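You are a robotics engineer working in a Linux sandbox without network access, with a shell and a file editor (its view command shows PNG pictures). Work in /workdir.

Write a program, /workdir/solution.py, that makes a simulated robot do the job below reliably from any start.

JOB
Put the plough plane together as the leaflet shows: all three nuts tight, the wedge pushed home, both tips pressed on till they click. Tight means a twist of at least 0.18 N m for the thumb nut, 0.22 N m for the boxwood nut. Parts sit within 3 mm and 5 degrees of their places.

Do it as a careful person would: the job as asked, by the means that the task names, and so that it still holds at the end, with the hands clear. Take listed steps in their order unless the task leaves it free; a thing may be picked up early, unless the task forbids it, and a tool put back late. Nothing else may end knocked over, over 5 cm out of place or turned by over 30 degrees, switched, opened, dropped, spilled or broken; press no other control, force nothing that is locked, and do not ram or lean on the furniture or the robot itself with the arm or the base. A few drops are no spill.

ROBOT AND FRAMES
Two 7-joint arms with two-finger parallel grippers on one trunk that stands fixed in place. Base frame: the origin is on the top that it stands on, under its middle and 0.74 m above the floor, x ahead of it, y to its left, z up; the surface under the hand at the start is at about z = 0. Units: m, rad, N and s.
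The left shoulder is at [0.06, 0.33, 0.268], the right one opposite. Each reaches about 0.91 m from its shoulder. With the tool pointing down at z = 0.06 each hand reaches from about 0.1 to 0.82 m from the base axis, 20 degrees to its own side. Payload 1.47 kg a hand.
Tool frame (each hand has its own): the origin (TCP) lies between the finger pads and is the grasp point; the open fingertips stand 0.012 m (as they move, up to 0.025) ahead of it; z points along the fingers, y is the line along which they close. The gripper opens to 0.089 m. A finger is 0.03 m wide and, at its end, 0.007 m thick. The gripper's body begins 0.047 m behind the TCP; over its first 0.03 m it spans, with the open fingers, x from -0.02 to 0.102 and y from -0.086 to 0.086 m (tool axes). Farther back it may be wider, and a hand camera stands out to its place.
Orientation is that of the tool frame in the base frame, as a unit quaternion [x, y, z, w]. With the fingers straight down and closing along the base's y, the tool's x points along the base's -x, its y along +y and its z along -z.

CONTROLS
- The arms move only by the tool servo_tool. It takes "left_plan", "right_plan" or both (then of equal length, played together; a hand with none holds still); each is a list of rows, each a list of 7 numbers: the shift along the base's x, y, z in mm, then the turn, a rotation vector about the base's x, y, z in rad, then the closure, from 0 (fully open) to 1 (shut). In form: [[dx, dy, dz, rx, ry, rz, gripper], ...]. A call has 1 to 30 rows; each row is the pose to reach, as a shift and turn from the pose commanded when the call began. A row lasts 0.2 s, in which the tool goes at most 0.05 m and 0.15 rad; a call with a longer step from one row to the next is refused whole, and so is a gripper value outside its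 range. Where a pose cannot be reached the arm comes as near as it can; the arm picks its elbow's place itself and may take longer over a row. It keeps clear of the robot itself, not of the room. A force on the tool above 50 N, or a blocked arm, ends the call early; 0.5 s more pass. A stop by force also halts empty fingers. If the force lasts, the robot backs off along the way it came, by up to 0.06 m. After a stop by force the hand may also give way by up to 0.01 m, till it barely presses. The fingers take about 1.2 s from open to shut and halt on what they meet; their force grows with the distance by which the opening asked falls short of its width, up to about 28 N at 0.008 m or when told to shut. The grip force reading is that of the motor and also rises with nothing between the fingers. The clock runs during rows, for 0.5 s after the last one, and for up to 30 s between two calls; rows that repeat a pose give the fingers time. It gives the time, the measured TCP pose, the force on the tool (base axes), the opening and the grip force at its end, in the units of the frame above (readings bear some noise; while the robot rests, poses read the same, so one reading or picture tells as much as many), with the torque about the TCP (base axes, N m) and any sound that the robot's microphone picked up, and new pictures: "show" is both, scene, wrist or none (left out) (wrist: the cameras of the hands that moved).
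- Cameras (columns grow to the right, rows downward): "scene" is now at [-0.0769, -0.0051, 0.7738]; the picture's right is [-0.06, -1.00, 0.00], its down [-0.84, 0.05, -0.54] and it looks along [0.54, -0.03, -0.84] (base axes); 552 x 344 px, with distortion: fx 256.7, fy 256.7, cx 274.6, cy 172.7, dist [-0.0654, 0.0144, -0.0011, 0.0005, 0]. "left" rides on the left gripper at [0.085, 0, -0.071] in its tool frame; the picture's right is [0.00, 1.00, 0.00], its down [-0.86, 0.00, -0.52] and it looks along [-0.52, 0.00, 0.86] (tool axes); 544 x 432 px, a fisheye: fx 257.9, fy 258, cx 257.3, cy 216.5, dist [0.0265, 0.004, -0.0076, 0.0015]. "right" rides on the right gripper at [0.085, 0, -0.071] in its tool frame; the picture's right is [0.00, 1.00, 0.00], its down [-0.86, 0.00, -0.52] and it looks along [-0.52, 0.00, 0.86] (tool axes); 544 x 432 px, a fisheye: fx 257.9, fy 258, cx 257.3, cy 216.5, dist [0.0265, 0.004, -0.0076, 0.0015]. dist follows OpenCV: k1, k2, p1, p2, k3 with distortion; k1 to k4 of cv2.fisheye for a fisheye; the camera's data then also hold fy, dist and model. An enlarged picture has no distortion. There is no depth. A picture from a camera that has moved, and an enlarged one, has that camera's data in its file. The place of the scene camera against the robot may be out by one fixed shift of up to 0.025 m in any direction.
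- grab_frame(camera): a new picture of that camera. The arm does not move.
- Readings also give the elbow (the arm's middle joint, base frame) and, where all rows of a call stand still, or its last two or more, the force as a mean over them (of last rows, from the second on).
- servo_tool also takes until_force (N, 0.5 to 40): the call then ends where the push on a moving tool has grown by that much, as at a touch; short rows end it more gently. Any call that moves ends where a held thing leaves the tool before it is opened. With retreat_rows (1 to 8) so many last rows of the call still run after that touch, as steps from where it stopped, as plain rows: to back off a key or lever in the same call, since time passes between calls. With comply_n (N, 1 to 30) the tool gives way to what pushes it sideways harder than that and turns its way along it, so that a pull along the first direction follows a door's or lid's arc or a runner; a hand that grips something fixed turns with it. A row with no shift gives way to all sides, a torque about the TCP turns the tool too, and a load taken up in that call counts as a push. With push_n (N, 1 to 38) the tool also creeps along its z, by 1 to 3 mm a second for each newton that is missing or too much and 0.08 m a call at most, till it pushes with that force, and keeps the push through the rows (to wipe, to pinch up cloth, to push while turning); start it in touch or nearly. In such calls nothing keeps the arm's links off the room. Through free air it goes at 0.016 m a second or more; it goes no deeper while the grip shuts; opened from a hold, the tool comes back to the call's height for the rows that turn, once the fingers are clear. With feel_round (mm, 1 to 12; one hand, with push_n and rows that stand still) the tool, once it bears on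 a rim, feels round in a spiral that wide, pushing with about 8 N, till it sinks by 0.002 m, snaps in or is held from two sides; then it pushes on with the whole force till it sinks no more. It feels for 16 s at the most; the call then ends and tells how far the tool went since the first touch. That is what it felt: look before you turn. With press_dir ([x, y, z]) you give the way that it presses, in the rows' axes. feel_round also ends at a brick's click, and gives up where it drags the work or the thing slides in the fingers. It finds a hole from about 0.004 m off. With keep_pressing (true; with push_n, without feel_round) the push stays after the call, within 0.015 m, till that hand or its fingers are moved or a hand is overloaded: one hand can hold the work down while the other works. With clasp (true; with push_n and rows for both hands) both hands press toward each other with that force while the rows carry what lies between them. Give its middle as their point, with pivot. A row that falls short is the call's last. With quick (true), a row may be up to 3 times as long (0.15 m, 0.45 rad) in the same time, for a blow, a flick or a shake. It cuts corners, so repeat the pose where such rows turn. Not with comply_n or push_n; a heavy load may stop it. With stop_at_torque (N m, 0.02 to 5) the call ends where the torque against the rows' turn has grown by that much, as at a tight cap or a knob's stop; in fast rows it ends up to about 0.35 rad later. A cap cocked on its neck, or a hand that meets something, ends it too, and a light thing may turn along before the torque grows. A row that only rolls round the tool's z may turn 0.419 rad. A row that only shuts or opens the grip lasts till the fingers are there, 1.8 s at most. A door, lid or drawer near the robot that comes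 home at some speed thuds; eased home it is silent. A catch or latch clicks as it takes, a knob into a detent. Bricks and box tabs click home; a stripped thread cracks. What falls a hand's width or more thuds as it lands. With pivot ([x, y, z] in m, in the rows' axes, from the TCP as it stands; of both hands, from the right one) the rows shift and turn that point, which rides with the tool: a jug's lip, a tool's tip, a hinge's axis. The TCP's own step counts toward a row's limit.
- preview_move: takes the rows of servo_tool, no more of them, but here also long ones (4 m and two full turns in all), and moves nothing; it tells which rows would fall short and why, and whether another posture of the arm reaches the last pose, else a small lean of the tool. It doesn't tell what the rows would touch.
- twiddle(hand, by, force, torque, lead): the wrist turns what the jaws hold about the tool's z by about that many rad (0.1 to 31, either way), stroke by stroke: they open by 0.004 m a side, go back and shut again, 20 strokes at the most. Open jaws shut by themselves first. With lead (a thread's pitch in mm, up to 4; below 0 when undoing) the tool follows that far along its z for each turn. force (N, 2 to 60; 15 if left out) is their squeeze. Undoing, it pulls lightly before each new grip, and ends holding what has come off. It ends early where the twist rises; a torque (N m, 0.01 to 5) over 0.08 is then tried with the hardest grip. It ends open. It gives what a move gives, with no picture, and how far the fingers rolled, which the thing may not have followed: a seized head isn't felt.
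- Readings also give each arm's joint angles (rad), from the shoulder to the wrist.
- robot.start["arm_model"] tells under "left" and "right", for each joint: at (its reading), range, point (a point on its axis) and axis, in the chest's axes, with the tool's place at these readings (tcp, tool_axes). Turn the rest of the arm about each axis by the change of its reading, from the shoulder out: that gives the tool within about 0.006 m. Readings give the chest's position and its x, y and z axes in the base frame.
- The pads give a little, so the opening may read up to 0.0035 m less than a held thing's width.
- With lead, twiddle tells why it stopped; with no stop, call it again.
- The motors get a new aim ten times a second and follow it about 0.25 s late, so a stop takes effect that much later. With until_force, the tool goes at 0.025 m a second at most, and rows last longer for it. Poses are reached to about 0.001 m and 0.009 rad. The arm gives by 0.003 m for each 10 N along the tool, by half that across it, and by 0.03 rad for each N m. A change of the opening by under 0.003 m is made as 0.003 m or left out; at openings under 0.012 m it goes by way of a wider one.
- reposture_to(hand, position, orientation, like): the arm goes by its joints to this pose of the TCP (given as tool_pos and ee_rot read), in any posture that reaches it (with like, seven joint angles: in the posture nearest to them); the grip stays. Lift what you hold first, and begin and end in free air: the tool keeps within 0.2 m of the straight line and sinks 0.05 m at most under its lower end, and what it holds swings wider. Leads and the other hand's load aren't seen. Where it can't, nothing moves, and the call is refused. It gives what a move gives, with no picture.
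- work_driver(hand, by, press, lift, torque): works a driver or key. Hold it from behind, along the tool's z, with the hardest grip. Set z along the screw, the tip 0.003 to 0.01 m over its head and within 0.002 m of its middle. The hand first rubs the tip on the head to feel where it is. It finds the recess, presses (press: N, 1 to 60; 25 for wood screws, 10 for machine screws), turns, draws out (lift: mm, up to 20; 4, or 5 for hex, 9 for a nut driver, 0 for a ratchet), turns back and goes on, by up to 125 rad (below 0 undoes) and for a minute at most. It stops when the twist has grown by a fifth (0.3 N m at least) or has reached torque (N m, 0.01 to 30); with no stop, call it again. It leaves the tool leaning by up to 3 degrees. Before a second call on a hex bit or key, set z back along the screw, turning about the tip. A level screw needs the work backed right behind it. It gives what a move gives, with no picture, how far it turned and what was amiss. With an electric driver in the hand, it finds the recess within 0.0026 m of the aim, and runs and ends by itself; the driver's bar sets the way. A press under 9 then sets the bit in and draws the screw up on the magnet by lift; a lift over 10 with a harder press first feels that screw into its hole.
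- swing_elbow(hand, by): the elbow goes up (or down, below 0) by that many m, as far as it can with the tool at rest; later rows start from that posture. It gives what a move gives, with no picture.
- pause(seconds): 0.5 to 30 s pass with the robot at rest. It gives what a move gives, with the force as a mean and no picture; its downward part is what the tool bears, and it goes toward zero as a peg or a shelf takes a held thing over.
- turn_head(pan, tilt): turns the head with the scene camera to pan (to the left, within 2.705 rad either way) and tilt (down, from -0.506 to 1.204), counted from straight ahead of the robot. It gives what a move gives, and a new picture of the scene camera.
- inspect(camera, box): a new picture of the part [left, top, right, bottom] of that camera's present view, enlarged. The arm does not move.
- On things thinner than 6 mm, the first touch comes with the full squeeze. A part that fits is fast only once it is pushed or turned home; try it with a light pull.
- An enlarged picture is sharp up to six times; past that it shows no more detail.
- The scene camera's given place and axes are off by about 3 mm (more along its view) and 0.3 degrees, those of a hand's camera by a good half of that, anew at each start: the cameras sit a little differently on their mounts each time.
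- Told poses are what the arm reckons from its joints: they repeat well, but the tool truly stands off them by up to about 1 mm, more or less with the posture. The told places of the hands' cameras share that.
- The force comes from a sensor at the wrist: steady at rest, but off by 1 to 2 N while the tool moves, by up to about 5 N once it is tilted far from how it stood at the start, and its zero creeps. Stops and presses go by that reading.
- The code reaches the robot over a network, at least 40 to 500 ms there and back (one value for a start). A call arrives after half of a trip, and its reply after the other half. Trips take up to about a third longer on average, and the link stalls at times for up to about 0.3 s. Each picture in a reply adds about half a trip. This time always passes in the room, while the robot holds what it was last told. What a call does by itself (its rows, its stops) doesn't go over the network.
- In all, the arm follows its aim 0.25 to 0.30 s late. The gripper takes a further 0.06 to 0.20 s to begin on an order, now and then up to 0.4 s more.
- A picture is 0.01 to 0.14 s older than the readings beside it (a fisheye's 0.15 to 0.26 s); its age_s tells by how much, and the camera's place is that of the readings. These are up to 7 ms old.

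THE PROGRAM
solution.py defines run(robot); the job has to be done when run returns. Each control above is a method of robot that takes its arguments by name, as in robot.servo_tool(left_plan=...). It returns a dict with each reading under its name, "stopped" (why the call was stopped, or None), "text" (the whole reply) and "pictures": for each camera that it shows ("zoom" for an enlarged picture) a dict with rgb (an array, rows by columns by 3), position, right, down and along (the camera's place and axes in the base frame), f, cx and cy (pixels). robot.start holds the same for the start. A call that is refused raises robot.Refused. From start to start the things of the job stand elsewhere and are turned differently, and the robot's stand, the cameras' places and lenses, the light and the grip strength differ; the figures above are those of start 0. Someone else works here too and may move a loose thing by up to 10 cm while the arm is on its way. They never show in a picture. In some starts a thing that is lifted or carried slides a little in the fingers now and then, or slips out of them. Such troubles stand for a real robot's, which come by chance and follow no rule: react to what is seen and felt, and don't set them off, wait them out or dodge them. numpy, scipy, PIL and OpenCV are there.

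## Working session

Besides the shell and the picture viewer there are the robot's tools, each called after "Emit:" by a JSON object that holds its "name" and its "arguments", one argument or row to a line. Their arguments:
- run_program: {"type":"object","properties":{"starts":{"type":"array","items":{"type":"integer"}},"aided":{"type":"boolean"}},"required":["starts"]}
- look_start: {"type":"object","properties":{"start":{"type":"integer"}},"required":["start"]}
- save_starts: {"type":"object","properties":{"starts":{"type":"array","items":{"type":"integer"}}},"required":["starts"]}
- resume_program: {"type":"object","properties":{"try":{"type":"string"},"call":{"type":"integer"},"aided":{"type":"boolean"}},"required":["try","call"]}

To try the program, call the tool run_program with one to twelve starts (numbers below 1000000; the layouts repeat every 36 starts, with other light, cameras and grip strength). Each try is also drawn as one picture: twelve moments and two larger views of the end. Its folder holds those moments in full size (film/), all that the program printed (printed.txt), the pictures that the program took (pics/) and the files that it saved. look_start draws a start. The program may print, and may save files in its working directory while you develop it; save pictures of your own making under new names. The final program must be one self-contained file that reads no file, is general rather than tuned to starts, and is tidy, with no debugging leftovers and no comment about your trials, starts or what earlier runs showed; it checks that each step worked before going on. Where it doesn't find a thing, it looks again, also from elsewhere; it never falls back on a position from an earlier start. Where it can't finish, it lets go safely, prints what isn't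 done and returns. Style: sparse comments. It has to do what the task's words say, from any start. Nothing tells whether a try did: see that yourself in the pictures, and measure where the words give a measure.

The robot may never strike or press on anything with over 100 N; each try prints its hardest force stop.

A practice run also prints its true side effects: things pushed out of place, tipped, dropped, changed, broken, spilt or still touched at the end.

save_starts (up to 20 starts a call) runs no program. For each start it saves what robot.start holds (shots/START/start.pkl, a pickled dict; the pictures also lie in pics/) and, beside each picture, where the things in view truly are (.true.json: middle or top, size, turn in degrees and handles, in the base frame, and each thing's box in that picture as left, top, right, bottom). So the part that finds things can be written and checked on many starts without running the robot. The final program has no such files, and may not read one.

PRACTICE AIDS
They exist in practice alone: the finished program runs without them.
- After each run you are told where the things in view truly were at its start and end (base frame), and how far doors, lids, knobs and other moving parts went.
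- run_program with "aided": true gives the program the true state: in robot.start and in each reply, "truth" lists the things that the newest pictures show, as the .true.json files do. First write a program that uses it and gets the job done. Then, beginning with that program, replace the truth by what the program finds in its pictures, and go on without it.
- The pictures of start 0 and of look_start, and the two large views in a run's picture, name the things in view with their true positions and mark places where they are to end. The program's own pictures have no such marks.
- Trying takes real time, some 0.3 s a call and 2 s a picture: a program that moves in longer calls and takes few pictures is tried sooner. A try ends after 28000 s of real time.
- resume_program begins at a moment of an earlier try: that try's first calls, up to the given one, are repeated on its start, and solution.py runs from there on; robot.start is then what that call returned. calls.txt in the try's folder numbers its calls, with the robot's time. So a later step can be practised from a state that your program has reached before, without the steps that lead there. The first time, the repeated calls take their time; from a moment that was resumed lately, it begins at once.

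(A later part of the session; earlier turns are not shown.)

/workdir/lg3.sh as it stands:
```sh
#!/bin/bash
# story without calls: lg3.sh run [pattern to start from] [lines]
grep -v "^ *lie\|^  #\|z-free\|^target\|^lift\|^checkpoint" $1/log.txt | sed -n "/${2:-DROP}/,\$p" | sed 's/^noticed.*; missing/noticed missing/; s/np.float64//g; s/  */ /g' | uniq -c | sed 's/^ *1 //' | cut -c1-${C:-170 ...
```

```bash
cd /workdir && sed -n 420,840p dev/h_job.py
```

```text
        log('== pick', kind.name, part.pose.p, [(round(c, 2), g.hand, g.stance[1:]) for c, g in direct[:2]])  #DBG
        if direct and part.pose.tilt < 0.06 and not leaning:
            return self.take(part, lambda: self.shuffled(self.direct_grasps(part, seat), seat))
        movable = next((p for p in [*leaning, part, *neighbours] if self.any_grasps(p)), None)
        if movable is None:
            self.lose(part, "lies where no hand can get at it")
        self.take(movable, lambda: self.shuffled(self.any_grasps(movable), seat))
        self.shelve(movable.kind)

    # ------------------------------------------------------------ measuring at the seat

    def expected(self, seat):
        return (self.stock.part.pose * self.stock.pose.inv() if seat.on_stock else self.room.fence) * seat.pose

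    def locate(self, seat, view):
        """Update where the seat is, from the edges of what the part goes on."""
        room = self.room
        if seat.on_stock:
            shape, base, others = STOCK.shape, self.stock.pose, room.shapes(self.stock.part)
        elif seat.kind is STOCK:
            shape, base, others = FENCE, Pose(), room.shapes(FENCE)
        else:
            shape, base, others = POST_SHAPE, Pose(seat.pose.p * [1, 1, 0]), room.shapes(FENCE)
        guess = seat.place * seat.pose.inv() * base
        pose, support = fit([view], shape, guess, 0.0035, 0 if shape is POST_SHAPE else 0.012, others=others)
        log('target', (pose.p - guess.p) / MM, np.degrees(wrap(pose.yaw - guess.yaw)), support)  #DBG
        self.drawn = shape, pose, others  #DBG
        _z = fit([view], shape, pose, 0.002, 0 if shape is POST_SHAPE else 0.005, rise=0.002, others=others); log('  z-free', (_z[0].p - pose.p) / MM, _z[1])  #DBG
        if support > 0.35:
            seat.place = pose * base.inv() * seat.pose
        if seat.kind is THUMB:
            pose, support = fit([view], STUD, seat.place, 0.0015, others=others)
            log('  stud', (pose.p - seat.place.p) / MM, support)  #DBG
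            seat.place = pose if support > 0.55 else seat.place

    def measure_hold(self, view):
        """Update how the part sits in the fingers."""
        part, tool = self.carried, self.rig.pose(self.hand)
        kind, spin = part.kind, 0 if part.kind.round else 0.05
        expected, pose, support = tool * self.grasp.tool.inv(), None, 0.0
        for slid in (0, 0.003, 0.006, -0.003):
            found, merit = fit([view], kind.shape, expected.shifted(-UP * slid), 0.008 if kind is WEDGE else 0.004, spin,
                               rise=0.002 * (kind is not TIP))
            if pose is None or merit > support + 0.04:
                pose, support = found, merit
        free, better = fit([view], kind.shape, pose, 0.003, spin / 5, rise=0.003, rock=(0.002, 0.08) if kind is WEDGE else 0.06,
                           axes=rot(UP * heading(tool.m[:, 0])))
        log('held', flat([0, 0, 0], -heading(tool.m[:, 0]))(pose.p - expected.p) / MM, np.degrees(wrap(pose.yaw - expected.yaw)), support,  #DBG
            'free', flat([0, 0, 0], -heading(tool.m[:, 0]))(free.p - pose.p) / MM, np.degrees(tool.m.T @ rotvec(free.m @ pose.m.T)), better)  #DBG
        if better > support + 0.12 or kind is WEDGE:
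            pose, support = free, better
        if support < 0.35:
            raise Awkward(f"the {kind.name} has shifted in the fingers")
        part.pose, self.grasp.tool = pose, pose.inv() * tool

    def bring(self, seat):
        """Carry the part in front of its seat, and return the tool's pose for the seat as the camera finds it."""
        rig, room, h, part = self.rig, self.room, self.hand, self.carried
        way = room.fence.m @ seat.way
        options = self.seatings(self.grasp, seat)
        choice = self.go(h, [(x.shifted(way * (seat.depth + 0.024)), [x.turned(-UP * a) for a in np.linspace(0, sweep, 4)])
                             for _, x, sweep in options])
        seat.sweep = options[choice][2]
        part.pose = rig.pose(h) * self.grasp.tool.inv()
        if seat is self.seats[0]:
            pose, support = fit([rig.zoom(h, room.fence.p, 0.3)], FENCE, room.fence, 0.008, 0.02, others=room.shapes(FENCE))
            log('fence', (pose.p - room.fence.p) / MM, np.degrees(wrap(pose.yaw - room.fence.yaw)), support)  #DBG
            room.fence = pose if support > 0.5 else room.fence
        seat.place = self.expected(seat)
        entry = seat.place.p + way * seat.depth
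        view = rig.zoom(h, (entry + part.middle) / 2, min(0.24, 2 * part.kind.radius + 0.055))
        self.measure_hold(view)
        self.locate(seat, view)
        overlay(view, 'bring', [(part.kind.shape, part.pose), self.drawn])  #DBG
        return (flat(seat.place.p, part.pose.yaw) if part.kind.round else seat.place) * self.grasp.tool

    def gap(self, seat):
        """How far the part stands out from its seat."""
        rig, h, part = self.rig, self.hand, seat.part
        facing = heading(rig.pose(h).m[:, 0])
        for turn in (None, 0, 0.9, -0.9):
            if turn is not None:
                spot = (part.middle + (seat.kind is WEDGE) * 0.037 * part.pose.m[:, 0]) * [1, 1, 0] + UP * (ARM_TOP + 0.04)
                legs = rig.plan(h, Pose(spot, pointing(facing + turn)))
                if not legs:
                    continue
                rig.travel(h, Pose(spot, pointing(facing + turn)), legs=legs)
                rig.grip(h, 0.04)
            pose, support = self.sight(seat)
            if support > 0.42:
                part.pose = pose
                return (pose.p - seat.place.p) @ (self.room.fence.m @ seat.way)
        seat.part = None
        self.lose(part, "is not on its seat")

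    def sight(self, seat):
        """The part's pose on its way in, by a picture from where the hand is, and the support for it."""
        rig, kind, part = self.rig, seat.kind, seat.part
        way = self.room.fence.m @ seat.way
        view = rig.zoom(self.hand, seat.place(kind.middle) + way * 0.012, min(0.26, 2 * kind.radius + 0.06))
        if kind is not TIP:
            self.locate(seat, view)
        across = unit(np.cross(UP, way if kind is WEDGE else seat.place.p - view.pose.p))
        best = None, 0.0
        expected = (part.pose.p - seat.place.p) @ way
        for out in sorted(np.arange(0, seat.depth + 0.004, 0.004), key=lambda d: abs(d - expected)):
            best = max(best, fit([view], kind.shape, seat.place.shifted(way * out), 0.003, 0 if kind.round else 0.03,
                                 others=self.room.shapes(part), axes=np.c_[way, across, np.cross(way, across)]), key=lambda pair: pair[1])
            if best[1] > 0.58:
                break
        log('gap', kind.name, best[0] and seat.place.inv()(best[0].p) / MM, best[1], best[0] and truth_note(rig, kind, best[0]), truth_note(rig, STOCK, seat.place * seat.pose.inv() * self.stock.pose) * seat.on_stock)  #DBG
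        overlay(view, 'gap', [(kind.shape, best[0] or seat.place, self.room.shapes(part)), self.drawn])  #DBG
        return best

    # ------------------------------------------------------------ putting it on

    def nudge(self, seat, index, size):
        """One of a round of small offsets across the way in, first along the direction that the camera judges worst."""
        if seat.kind is WEDGE:
            return size * UP * ((index + 1) // 2) * (-1) ** index
        first = level(heading(self.rig.pose(self.hand).m[:, 0]))
        return size * NUDGES[index % len(NUDGES)] @ [-first, np.cross(UP, first)]

    def feel_in(self, seat, goal, inside, force, size):
        """Get the part started by light touches; returns the goal as corrected by them."""
        rig, h, way = self.rig, self.hand, self.room.fence.m @ seat.way
        for index in range(len(NUDGES)):
            aim = goal.shifted(self.nudge(seat, index, size))
            rig.move(h, aim.shifted(way * (seat.depth + 0.005)), 0.01)
            rig.move(h, aim.shifted(way * (seat.depth - inside)), 0.0006 * force, until_force=force)
            left = (rig.pose(h).p - goal.p) @ way
            log('feel', index, 'in by', (seat.depth - left) / MM)  #DBG
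            if left < seat.depth - inside + 0.0015:
                return aim
            rig.shift(h, way * 0.004)
        raise Failed(f"the {seat.kind.name} does not go in")

    def leave_on(self, seat, slack=SLACK):
        seat.part = self.let_go(slack)
        seat.part.fitted = True

    def slide_on(self, seat):
        rig, h = self.rig, self.hand
        goal = self.feel_in(seat, self.bring(seat), 0.007, 5, 0.0012)
        lifts = np.arange(0, 0.02, 0.0005)
        spare = rig.hand_clearance(h, goal.p + lifts[:, None] * UP, np.tile(goal.m, (len(lifts), 1, 1)), self.grasp.width + SLACK)
        lift = lifts[np.argmax(spare > 0.001)]
        for twist in (0, 0, 0.05, -0.05):
            low = goal.turned(UP * twist * (seat.kind is STOP), seat.place.p).shifted(UP * (lift - 0.002))
            rig.move(h, low, 0.005, until_force=7 if seat.kind is STOP else 18)
            log('lift', lift / MM, 'short by', (rig.reading(h).p - goal.p) / MM)  #DBG
            if (rig.reading(h).p - goal.p)[2] < lift + 0.0015:
                break
        self.leave_on(seat)
        rig.move(h, goal.shifted(UP * (seat.depth + 0.012)))

    def press(self, seat, out, opening, force):
        """Press the part down with the fingertips, which stand this far apart, and tell how far it then stands out."""
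        rig, h = self.rig, self.hand
        top = seat.place.p + UP * ({STOCK: 0.030, STOP: 0.0057}.get(seat.kind, seat.kind.height) + finger_reach(opening))
        goal = Pose(top + seat.place.m @ [0, -0.002, 0] * (seat.kind is STOCK), pointing(heading(rig.pose(h).m[:, 0])))
        above = goal.shifted(UP * (max(out, seat.depth - seat.kind.height) + 0.014))
        rig.move(h, Pose(rig.pose(h).p + UP * max(0, above.p[2] - rig.pose(h).p[2]), rig.pose(h).m))
        rig.grip(h, opening)
        rig.move(h, above, 0.01)
        rig.move(h, goal.shifted(-UP * 0.001 * force), 0.004, until_force=force)
        out = (rig.reading(h).p - goal.p)[2]
        log('pressed to', (rig.reading(h).p - goal.p) / MM)  #DBG
        rig.move(h, above.shifted(UP * 0.01))
        return out

    def tamp(self, seat):
        """Make sure that the part lies on its seat: by sight or, where that leaves a doubt, by pressing it down."""
        part = seat.part
        pose, support = self.sight(seat)
        out = (pose.p - seat.place.p)[2] if support > 0.42 else seat.depth
        for force in (15, 25):
            if out > 0.0015:
                out = self.press(seat, out, {STOCK: 0.013, STOP: 0.0095}.get(seat.kind, 0.021), force)
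        part.pose = pose if support > 0.42 and abs((pose.p - seat.place.p)[2] - out) < 0.003 else seat.place.shifted(UP * out)
        if out < -0.003:
            seat.part = None
            self.lose(part, "is not on its seat")
        if out > 0.002:
            part.fitted, seat.part = False, None
            raise Failed(f"the {seat.kind.name} does not go down")

    def start_nut(self, seat):
        rig, h, thread = self.rig, self.hand, THREADS[seat.kind]
        goal = self.feel_in(seat, self.bring(seat), 0.007, 5, 0.0012) if seat.kind is NUT else self.bring(seat)
        if seat.kind is THUMB:
            goal = goal.shifted(self.nudge(seat, seat.starts - 1, 0.0009))
            rig.move(h, goal.shifted(UP * (seat.depth + 0.004)), 0.01)
        idle = rig.force(h)[2]
        for force in (5, 7, 10):
            rig.move(h, goal, 0.0025, until_force=force)
            if (rig.pose(h).p - goal.p)[2] < thread.run + 0.0035:
                break
        axis = goal(self.grasp.tool.inv().p)
        touch = goal.shifted(UP * ((rig.pose(h).p - goal.p)[2] - 0.001))
        log('touch at', (rig.pose(h).p - goal.p) / MM)  #DBG
        rig.row(h, touch, self.grasp.width - 0.004)
        rig.follow(h, [touch.turned(-UP * a, axis).shifted(-UP * thread.pitch * a / 2 / np.pi)
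                       for a in np.linspace(0, seat.sweep, int(seat.sweep / 0.14) + 2)], stop_at_torque=1.5 * thread.snug)
        rig.shift(h, UP * 0.0055, rest=3)
        log('pull', rig.force(h)[2] - idle)  #DBG
        if rig.force(h)[2] - idle > -1.8:
            rig.grip(h, 0)
            raise Failed(f"the {seat.kind.name} has not taken the thread")
        seat.hub = heading(goal.m[:, 0])
        rig.shift(h, -UP * 0.004)
        self.leave_on(seat, 0.0065)
        seat.part.pose = seat.place.shifted(UP * (thread.run - thread.pitch * seat.sweep / 2 / np.pi))

    def roll(self, angle, width, pace=0.41, sink=0.0, lift=0.0, end=None, **options):
        """Set the fingers to this width, then roll the upright tool; tells whether the twist stopped it."""
        rig, h = self.rig, self.hand
        rows, n = [rig.row(h, rig.pose(h), width)], int(abs(angle) / pace) + 1
        rows += [[0, 0, (lift - sink * i / n) / MM, 0, 0, angle * i / n, rig.closure[h]] for i in range(0 if lift else 1, n + 1)]
        if end is not None:
            rows.append([*map(float, (end - rig.pose(h).p) / MM), 0, 0, angle, rig.closure[h]])
        return "torque grew" in str(rig.servo(h, rows, **options)["stopped"])

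    def pull_up(self, limit):
        """Turn the nut slowly in the hardest grip, kept centred on it, and tell the greatest twist that it took."""
        rig, h = self.rig, self.hand
        force, idle, greatest = rig.force(h), rig.twist(h), 0.0
        rig.grip(h, 0)
        for _ in range(3):
            rig.shift(h, np.clip(0.0006 * (rig.force(h) - force) * [1, 1, 0], -0.002, 0.002))
            if self.roll(-0.63, 0, 0.07, stop_at_torque=max(0.05, limit - (rig.twist(h) - idle))):
                return limit
            greatest = max(greatest, rig.twist(h) - idle)
        return greatest

    def tighten(self, seat):
        """Run the nut down with quick light strokes, and pull it up."""
        rig, h, kind, thread = self.rig, self.hand, seat.kind, THREADS[seat.kind]
        _, _, width, low = kind.grips[0]
        hub, loose = seat.place.p + UP * (low + finger_reach(width)), width + 0.0065
        out, sink = (seat.part.pose.p - seat.place.p)[2], thread.pitch * seat.sweep / 2 / np.pi
        if norm(rig.pose(h).p - hub - UP * out) > 0.008:
            above = Pose(hub + UP * (out + 0.035), pointing(seat.hub))
            self.go(h, [(above, [above.turned(-UP * a) for a in np.linspace(0, seat.sweep, 4)])])
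            rig.grip(h, loose)
        if rig.pose(h).tilt > 0.012 or norm(rig.pose(h).p - hub - UP * out) > 0.003:
            rig.move(h, Pose(hub + UP * out, pointing(heading(rig.pose(h).m[:, 0]))), 0.01)

        def regrip():
            back = (seat.hub - heading(rig.pose(h).m[:, 0]) + 0.3) % (2 * np.pi) - 0.3
            self.roll(float(back), loose, lift=0.008 * (kind is THUMB), end=hub + UP * max(0.0, out))

        slips = 0
        for _ in range(9):
            while True:
                regrip()
                idle = rig.force(h)
                snug = self.roll(-float(seat.sweep), width - 0.004, sink=np.clip(out + 0.0005, 0, sink), stop_at_torque=thread.snug)
                hub[:2] += np.clip(0.0003 * (rig.force(h) - idle)[:2], -0.001, 0.001)
                out -= sink / 2 if snug else sink
                if snug or out < -0.004:
                    break
            regrip()
            limit = thread.tight if slips < 2 else thread.least
            twist = self.pull_up(limit)
            slips += twist > thread.snug
            if twist >= limit:
                break
        rig.grip(h, loose)
        rig.shift(h, UP * 0.04)
        seat.part.pose = seat.place
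        if self.gap(seat) > 0.0025 or twist < limit:
            raise Failed(f"the {kind.name} is not tight on its seat")

    def enter_wedge(self, seat):
        rig, h, way = self.rig, self.hand, self.room.fence.m @ seat.way
        goal = self.feel_in(seat, self.bring(seat), 0.018, 2, 0.0014)
        rig.move(h, goal.shifted(way * 0.014), 0.003, until_force=5)
        if (rig.pose(h).p - goal.p) @ way > 0.022:
            raise Failed("the wedge sticks")
        self.leave_on(seat, 0.006)
        rig.shift(h, UP * 0.022)

    def drive_wedge(self, seat):
        """Push the wedge's head with the side of the shut fingers till its taper binds."""
        rig, h, way = self.rig, self.hand, self.room.fence.m @ seat.way
        facing = min((heading(way), heading(-way)), key=lambda a: abs(wrap(a - heading(rig.pose(h).m[:, 0]))))
        for force in (7, 9, 13, 18):
            out = self.gap(seat) if force > 7 else (seat.part.pose.p - seat.place.p) @ way
            if out < -0.0005:
                break
            home = Pose(seat.place([0.062, 0, -0.004]) + UP * finger_reach(0), pointing(facing))
            behind = home.shifted(way * (out + 0.008))
            rig.move(h, behind.shifted(UP * max(0.024, rig.pose(h).p[2] - behind.p[2])))
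            if rig.width(h) > 0.003:
                rig.grip(h, 0)
            rig.move(h, behind, 0.01)
            rig.move(h, home.shifted(-way * 0.02), 0.004, until_force=force)
            log('pushed to', (rig.reading(h).p - home.p) @ way / MM)  #DBG
            rig.move(h, home.shifted(way * 0.008), 0.01)
            rig.move(h, home.shifted(UP * 0.062 - way * 0.025 * (level(facing) @ way > 0)))
            seat.part.pose = seat.place
        if out > 0.002:
            raise Failed("the wedge does not go home")

    def set_tip(self, seat):
        rig, h = self.rig, self.hand
        goal, rig.clicked = self.bring(seat), False
        goal = self.feel_in(seat, goal.shifted(self.nudge(seat, 1, 0.0009)), 0.007, 3, 0.0012)
        rig.move(h, goal.shifted(-UP * 0.016), 0.002, until_force=14)
        log('tip at', (rig.reading(h).p - goal.p) / MM)  #DBG
        rig.move(h, goal.shifted(-UP * 0.001))
        self.leave_on(seat)
        rig.shift(h, UP * 0.035)

    def press_tip(self, seat):
        for force in (20, 30, None):
            out = self.gap(seat)
            if self.rig.clicked:
                return
            if force:
                self.press(seat, out, 0, force)
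        raise Failed("the tip has not clicked")

    # ------------------------------------------------------------ the whole

    def recover(self, seat, trouble):
        """Get the hand clear after a mishap, and find out where things are."""
        rig, h = self.rig, self.hand
        lost = trouble.part if isinstance(trouble, Missing) else None
        if self.carried and rig.width(h) < rig.least_width[h]:
            lost, seat.place = self.let_go(), self.expected(seat)
            if lost.kind is seat.kind and seat.finish == self.tamp and norm((lost.pose.p - seat.place.p)[:2]) < 0.01:
                seat.part, lost.fitted = lost, True
                return
            self.room.forget(lost)
        elif self.carried:
            self.draw_back(seat)
            if seat.starts % 3 == 0 or isinstance(trouble, Awkward):
                self.shelve(self.carried.kind)
        if lost:
            self.search(lost.middle * [1, 1, 0], lost.kind)

    def draw_back(self, seat):
        """Take the carried part out of its seat's way in, if it is there."""
        rig, h, way = self.rig, self.hand, self.room.fence.m @ seat.way
        rig.row(h, rig.pose(h), 0)
        if seat.place is not None:
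            off = rig.pose(h)(self.grasp.tool.inv().p) - seat.place.p
            if norm(np.cross(off, way)) < 0.01 and off @ way < seat.depth + 0.008:
                rig.shift(h, way * (seat.depth + 0.01 - off @ way), step=0.01)

    def fill(self, seat):
        trouble = None
        for attempt in range(14):
            try:
                if trouble:
                    self.recover(seat, trouble)
                trouble = None
                if seat.part is None and not self.carried:
                    self.pick(seat)
                if self.carried and (self.carried.kind is not seat.kind or self.grasp.lie):
                    self.shelve(self.carried.kind)
                if self.carried:
                    seat.starts += 1
                    seat.begin(seat)
                if seat.part:
                    return seat.finish(seat)
            except Hopeless:
                raise
            except Failed as failure:
                print(f"With the {seat.kind.name}: {failure}.")
                log('FAILED', failure, where())  #DBG
                trouble, seat.tries = failure, seat.tries + 1
        raise Hopeless(f"the {seat.kind.name} could not be fitted")

    def abandon(self):
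        """Lower the carried part till it rests on whatever is below, and let go of it."""
        rig, h = self.rig, self.hand
        rig.shift(h, -UP * rig.pose(h).p[2], step=0.005, until_force=4)
        self.let_go()
        rig.move(h, backed(rig.pose(h)))

    def withdraw(self, seat):
        """Let go of everything and move both hands clear."""
        unload = (lambda: self.draw_back(seat), lambda: self.shelve(self.carried.kind), self.abandon)
        for step in (*unload, *(lambda h=h: self.park(h) for h in HANDS)):
            try:
                if self.carried or step not in unload:
                    step()
            except Failed as trouble:
                print(f"While moving clear: {trouble}.")

    def run(self):
        done = 0
        try:
            self.find_fence()
            self.search()
            for seat in self.seats:
                if checkpoint(self, self.seats.index(seat)):  #DBG
                    continue  #DBG
                self.fill(seat)
                done += 1
        except Failed as trouble:
            print(f"Stopped: {trouble}. Not done: {', '.join(seat.kind.name for seat in self.seats[done:])}.")
        if self.room.fence is not None:
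            self.withdraw(self.seats[done % len(self.seats)])
        if done == len(self.seats):
            print("The plough plane is assembled.")


def run(robot):
    Job(robot).run()
```

```bash
cd /workdir && cat dev/g_plan.py dev/b_arm.py
```

```text
# ---------------------------------------------------------------- choosing grips

SLACK, WIDE = 0.008, 0.026
STANCES = [(lean, 0) for lean in (0, .15, .3, .5, .7, .9, 1.1, -.25, -.5)] + [(0, edge) for edge in (.006, -.006, .011, -.011)]
LEANS = (0, .3, .6, .9, 1.1, 1.25, -.3, -.5)
TILTS = [pointing(0, lean) for lean in LEANS] + [rot(side * X) @ pointing(0) for side in (.5, -.5, .75, -.75, .95, -.95)]


class Grasp:
    """A hand, its pose in the frame of the part that it takes, and the part's width there.

    For a part that has fallen over, `lie` is the pose in which it is to be let go.
    """

    def __init__(self, hand, tool, width, stance=None, lie=None):
        self.hand, self.tool, self.width, self.stance, self.lie = hand, tool, width, stance, lie


def from_above(grip, floor, yaw, lean, edge):
    point, _, width, low = grip
    m = pointing(yaw, lean)
    edge -= 0.015 * np.clip(lean / 0.8, -1, 1)
    height = max(low, floor + np.clip(low, 0.0003, 0.0015) + (0.015 - abs(edge)) * abs(np.sin(lean)))
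    return Pose(point + UP * height - m @ [edge, 0, finger_reach(width)], m)


def way_out(m):
    """The direction in which a hand with these axes leaves a part: upward and back, between the pads."""
    return unit(UP - m[..., 2] - m[..., 1] * m[..., 2, 1:2])


def backed(pose, by=0.045):
    return pose.shifted(way_out(pose.m) * by)


def rate(rig, h, poses, width, skip=None):
    """How awkward each pose is for this hand; infinite where it cannot go."""
    cost = np.full(len(poses), np.inf)
    p, m = stacked(poses)
    spare = np.minimum(*(rig.hand_clearance(h, p + way_out(m) * d, m, width, skip) for d in (0, 0.015)))
    for swivel in (0.0, 0.45, -0.45, 0.9):
        todo = np.flatnonzero((spare > 0) & (cost > 0.6 * abs(swivel) + 0.5))
        if len(todo):
            q, sound = rig.arms[h].postures([poses[i] for i in todo], swivel)
            todo, q = todo[sound], q[sound]
        if len(todo):
            room = rig.clearance(h, q, width, other=False)
            price = (0.12 * q[:, 6] ** 2 + 0.6 * abs(swivel) + 20 * np.maximum(0, 0.04 - room)
                     + 2 * np.maximum(0, 0.9 - q[:, 3]) + np.where(room < 0.014, np.inf, 0))
            cost[todo] = np.minimum(cost[todo], price)
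    return cost + 300 * np.maximum(0, 0.005 - spare)


def blind(room, part, poses):
    """Whether something hides the part from the camera of a hand that is about to come down to each pose."""
    eyes = np.array([backed(x)(CAMERA.p) for x in poses])
    lines = part.middle + np.linspace(0.1, 0.7, 13)[:, None, None] * (eyes - part.middle)
    return room.near_things(lines, part).min(0) < 0.002


def reach_costs(rig, h, part, tools, width, skip=None):
    poses = [part.pose * tool for tool in tools]
    walled = rig.room.fence.inv()(rig.arms[h].shoulder)[1] > 0.15
    return rate(rig, h, poses, width + SLACK, skip) + 1.2 * blind(rig.room, part, poses) + 0.4 * walled + 1.2 * part.balks[h]


def grasps(rig, part, grips, stances):
    """The workable grasps on an upright part, each with its cost."""
    rim = part.pose.p + np.array([0.021 * level(a) for a in ROUND])
    out, floor = [], -rig.room.near_things(rim, part).min() if part.kind is WASHER else 0.0
    for h in HANDS:
        for rank, grip in enumerate(grips):
            options = [Grasp(h, from_above(grip, floor, yaw, *stance), grip[2], (rank, *stance))
                       for yaw in (ROUND if grip[1] is None else [grip[1]]) for stance in stances]
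            costs = reach_costs(rig, h, part, [g.tool for g in options], grip[2], part)
            out += [(cost + np.abs(g.stance) @ [0.15, 1.5, 75], g) for cost, g in zip(costs, options) if cost < np.inf]
    return sorted(out, key=lambda pair: pair[0])


def righting(kind, tool, width):
    """The pose in which a part in this hold is best let go so that it topples upright, or toward that, and its cost."""
    balls = hand_balls(width + WIDE)
    lies = [kind.laid(m @ tool.m.T) for m in TILTS]
    drops = np.maximum(0, 0.002 - vec(*(((lie * tool)(balls[:, :3])[:, 2] - balls[:, 3]).min() for lie in lies)))
    costs = 40 * drops + [2 * kind.upset(-lie.m[2]) + 50 * lie(kind.middle)[2] + 0.2 * Pose(m=m).tilt for lie, m in zip(lies, TILTS)]
    best = np.argmin(costs)
    return lies[best].shifted(UP * drops[best]), costs[best]


def pinches(rig, part):
    """The workable grasps on a part that has fallen over, each with its cost."""
    out, down = [], -part.pose.m[2]
    for point, axis, width in part.kind.pinches:
        slant, options = abs(axis @ down), []
        if slant > (0.14 if part.kind.round else 0.93):
            continue
        balls, z = hand_balls(width + SLACK), unit(down - axis * (axis @ down))
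        for y, lean, (edge, depth, _) in product((axis, -axis), LEANS, grid([0, -.006, .006, -.011, .011], [.003, .007], [0])):
            m = np.c_[np.cross(y, z), y, z] @ rot(lean * Y)
            tool = Pose(point - m @ [edge, 0, finger_reach(width) - depth], m)
            if ((part.pose * tool)(balls[:, :3])[:, 2] - balls[:, 3]).min() > 0.0003:
                lie, cost = righting(part.kind, tool, width)
                options.append((cost + 0.6 * abs(lean) + slant + 30 * abs(edge) - 50 * depth, tool, lie))
        options = sorted(options, key=lambda option: option[0])[:40]
        for h in HANDS if options else ():
            costs = reach_costs(rig, h, part, [tool for _, tool, _ in options], width)
            out += [(cost + price, Grasp(h, tool, width, lie=lie)) for cost, (price, tool, lie) in zip(costs, options) if cost < np.inf]
    return sorted(out, key=lambda pair: pair[0])


# ---------------------------------------------------------------- the robot's body and the room

OPEN = 0.089
CAMERA = Pose([0.08504, 0, -0.07027], [[0, -0.8559, -0.5172], [1, 0, 0], [0, -0.5172, 0.8559]])


def finger_reach(width):
    """How far the fingertips stand ahead of the TCP at this opening."""
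    side = 0.0355 - (OPEN - width) / 2
    return np.sqrt(0.055 ** 2 - side ** 2) - 0.030


def hand_balls(width):
    """The gripper as rows of x, y, z, radius in the tool frame."""
    tip, half = finger_reach(width), width / 2
    groups = [(grid([-.012, -.004, .004, .012], [-half - .0035, half + .0035], tip - vec(.003, .010, .019, .03)), .0038),
              (grid([-.0045, .0045], [-half - .009, half + .009], tip - vec(.017, .027)), .0052),
              (grid([-.008, .008], [-half - .011, half + .011], tip - vec(.042, .052)), .0095),
              (grid([0], [-half - .022, half + .022], [tip - .062]), .020),
              (grid([-.009, .009], [-half - .031, half + .031], [tip - .066]), .012),
              (grid([-.012, .012], [-.024, 0, .024], [-.061]), .014),
              (grid([0], [-.04, .04], [-.08]), .026),
              (grid([0], [-.02, .02], [-.085, -.12]), .038),
              (grid([-.045, .05], [0], [-.095]), .022),
              (grid([.087], [0], [-.082]), .024)]
    return np.vstack([np.c_[p, np.full(len(p), r)] for p, r in groups])


class Arm:
    """Kinematics of one arm, for many postures at once."""

    def __init__(self, model, chest, side):
        self.at = np.array(model["at"])
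        self.low, self.high = np.array(model["range"]).T
        self.points = np.array(model["point"]) + chest
        self.axes = unit(model["axis"])
        self.cross = np.array([np.cross(a, np.eye(3)).T for a in self.axes])
        self.tool = Pose(np.array(model["tcp"]) + chest, Rotation.from_matrix(np.array(model["tool_axes"]).T).as_matrix())
        self.side = side
        self.shoulder, top, elbow, wrist, flange = self.points[[1, 2, 3, 4, 6]]
        out = self.axes * side
        upper = unit(top - self.shoulder)
        fore = self.axes[4] * np.sign(self.axes[4] @ (wrist - elbow))
        knee = wrist - fore * (fore @ (wrist - elbow))
        z = self.tool.m[:, 2]
        s = self.shoulder
        balls = [(0, s - .22 * UP, .07), (0, s - .14 * UP, .055), (0, s - .07 * UP, .06), (1, s, .062),
                 (2, s - .08 * out[1], .06), (2, s - .05 * out[1] + .09 * upper, .06), (2, s + .17 * upper, .052),
                 (3, s + .22 * upper + .03 * out[3], .052), (3, elbow + .075 * out[3], .055), (4, elbow, .055),
                 (4, knee, .055), (4, knee + .07 * fore, .05), (4, knee + .14 * fore, .048),
                 (5, knee + .2 * fore + .015 * out[5], .046), (5, knee + .27 * fore + .045 * out[5], .04),
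                 (5, wrist + .04 * out[5], .048), (6, wrist, .048), (6, flange - .10 * z, .052),
                 (6, flange - .05 * z, .045), (6, flange, .043)]
        self.links = [b[0] for b in balls]
        self.centres = np.array([b[1] for b in balls])
        self.radii = np.array([b[2] for b in balls])

    def frames(self, q):
        a = np.atleast_2d(q) - self.at
        k = self.cross
        turns = np.eye(3) + np.sin(a)[..., None, None] * k + (1 - np.cos(a))[..., None, None] * (k @ k)
        shifts = self.points - np.einsum("njab,jb->nja", turns, self.points)
        m, t = [np.tile(np.eye(3), (len(a), 1, 1))], [np.zeros((len(a), 3))]
        for j in range(7):
            t.append(t[-1] + np.einsum("nab,nb->na", m[-1], shifts[:, j]))
            m.append(m[-1] @ turns[:, j])
        return np.stack(m, 1), np.stack(t, 1)

    def forward(self, q):
        m, t = self.frames(q)
        return m[:, 7] @ self.tool.p + t[:, 7], m[:, 7] @ self.tool.m

    def solve(self, q, p, m, steps=25, hold=()):
        """Least-change inverse kinematics, as the servo does it; the joints in `hold` stay."""
        q = np.array(np.atleast_2d(q), float)
        for step in range(steps + 1):
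            fm, ft = self.frames(q)
            here = fm[:, 7] @ self.tool.p + ft[:, 7]
            turn = Rotation.from_matrix(m @ (fm[:, 7] @ self.tool.m).transpose(0, 2, 1)).as_rotvec()
            miss = np.c_[p - here, 0.3 * turn]
            if step == steps or norm(miss).max() < 2e-4:
                return q, norm(miss)
            axes = np.einsum("njab,jb->nja", fm[:, :7], self.axes)
            origins = np.einsum("njab,jb->nja", fm[:, :7], self.points) + ft[:, :7]
            jac = np.concatenate([np.cross(axes, here[:, None] - origins), 0.3 * axes], 2)
            jac[:, list(hold)] = 0
            dq = (jac @ np.linalg.solve(jac.transpose(0, 2, 1) @ jac + 1e-4 * np.eye(6), miss[..., None]))[..., 0]
            q += dq / np.maximum(1, np.abs(dq).max(1, keepdims=True) / 0.4)

    def postures(self, poses, swivel=0.0):
        """Elbow-up postures for these poses, and which of them are sound."""
        p, m = stacked(poses)
        d = p - 0.2 * m[:, :, 2] - self.shoulder
        bearing = np.arctan2(d[:, 1], d[:, 0])
        q = np.tile(vec(0, 0.2, 0, 2.0, 0, 1.0, 0), (len(p), 1))
        q[:, 0] = -self.side * bearing - 0.8 * swivel
        q[:, 2] = swivel
        q[:, 6] = -self.side * wrap(bearing - np.arctan2(m[:, 1, 0] + m[:, 0, 1], m[:, 0, 0] - m[:, 1, 1]))
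        q, miss = self.solve(q, p, m, hold=[2])
        q[:, 6] = wrap(q[:, 6])
        return q, (miss < 1e-3) & (self.leeway(q) > 0)

    def leeway(self, q):
        """How far the joints are from their limits, and the elbow from being too straight."""
        return np.minimum(np.minimum(q - self.low, self.high - q).min(-1) - 0.06, q[..., 3] - 0.62)

    def balls(self, q):
        m, t = self.frames(q)
        return np.einsum("nkab,kb->nka", m[:, self.links], self.centres) + t[:, self.links]


def box_distance(points, pose, low, high):
    d = pose.inv()(points)
    d = np.maximum(np.array(low) - d, d - np.array(high))
    return norm(np.maximum(d, 0)) + np.minimum(d.max(-1), 0)


def rod_distance(points, a, b, radius):
    a, b = np.array(a, float), np.array(b, float)
    t = np.clip((points - a) @ (b - a) / ((b - a) @ (b - a)), 0, 1)
    return norm(points - a - t[..., None] * (b - a)) - radius


def drum_distance(points, centre, radius, height):
    d = points - centre
    d = np.stack([norm(d[..., :2]) - radius, d[..., 2] - height], -1)
    return norm(np.maximum(d, 0)) + np.minimum(d.max(-1), 0)
```

```bash
cd /workdir && python3 /tmp/nw.py runs/042_start191/noway366.pkl; ls runs/042_start191/*.pkl | head -50; C=220 ./lg3.sh runs/042_start191 "== pick tip" 60
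```

```text
runs/042_start191/noway366.pkl left q [ 0.58  0.07 -0.5   2.85  2.7   0.89 -2.99] within 0.001330000000000331 clear [0.09] way [0.04] p [0.46 0.24 0.06] tilt 1.0969301961908773 goal [0.33 0.52 0.44] 0.0 14
   limits [-3.05 -2.02 -3.05 -0.05 -3.05 -1.66 -3.05] [3.05 2.06 3.05 3.16 3.05 3.11 3.05]
    0.05 1 [0.46 0.24 0.08] None
    0.14 5 [0.46 0.24 0.16] None
    0.22 9 [0.46 0.24 0.24] None
    0.3 13 [0.46 0.24 0.32] None
   plan [False, False, False] 0.1516118049621582
runs/042_start191/ck0.pkl
runs/042_start191/ck1.pkl
runs/042_start191/ck10.pkl
runs/042_start191/ck2.pkl
runs/042_start191/ck3.pkl
runs/042_start191/ck4.pkl
runs/042_start191/ck5.pkl
runs/042_start191/ck6.pkl
runs/042_start191/ck7.pkl
runs/042_start191/ck8.pkl
runs/042_start191/ck9.pkl
runs/042_start191/noway366.pkl
runs/042_start191/v001.pkl
runs/042_start191/v002.pkl
runs/042_start191/v003.pkl
runs/042_start191/v008.pkl
runs/042_start191/v009.pkl
runs/042_start191/v010.pkl
runs/042_start191/v011.pkl
runs/042_start191/v012.pkl
runs/042_start191/v013.pkl
runs/042_start191/v014.pkl
runs/042_start191/v015.pkl
runs/042_start191/v016.pkl
runs/042_start191/v017.pkl
runs/042_start191/v020.pkl
runs/042_start191/v028.pkl
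runs/042_start191/v029.pkl
runs/042_start191/v030.pkl
runs/042_start191/v031.pkl
runs/042_start191/v033.pkl
runs/042_start191/v037.pkl
runs/042_start191/v038.pkl
runs/042_start191/v044.pkl
runs/042_start191/v046.pkl
runs/042_start191/v050.pkl
runs/042_start191/v056.pkl
runs/042_start191/v059.pkl
runs/042_start191/v063.pkl
runs/042_start191/v069.pkl
runs/042_start191/v072.pkl
runs/042_start191/v076.pkl
runs/042_start191/v082.pkl
runs/042_start191/v085.pkl
runs/042_start191/v090.pkl
runs/042_start191/v122.pkl
runs/042_start191/v125.pkl
runs/042_start191/v133.pkl
runs/042_start191/v134.pkl
runs/042_start191/v135.pkl
```

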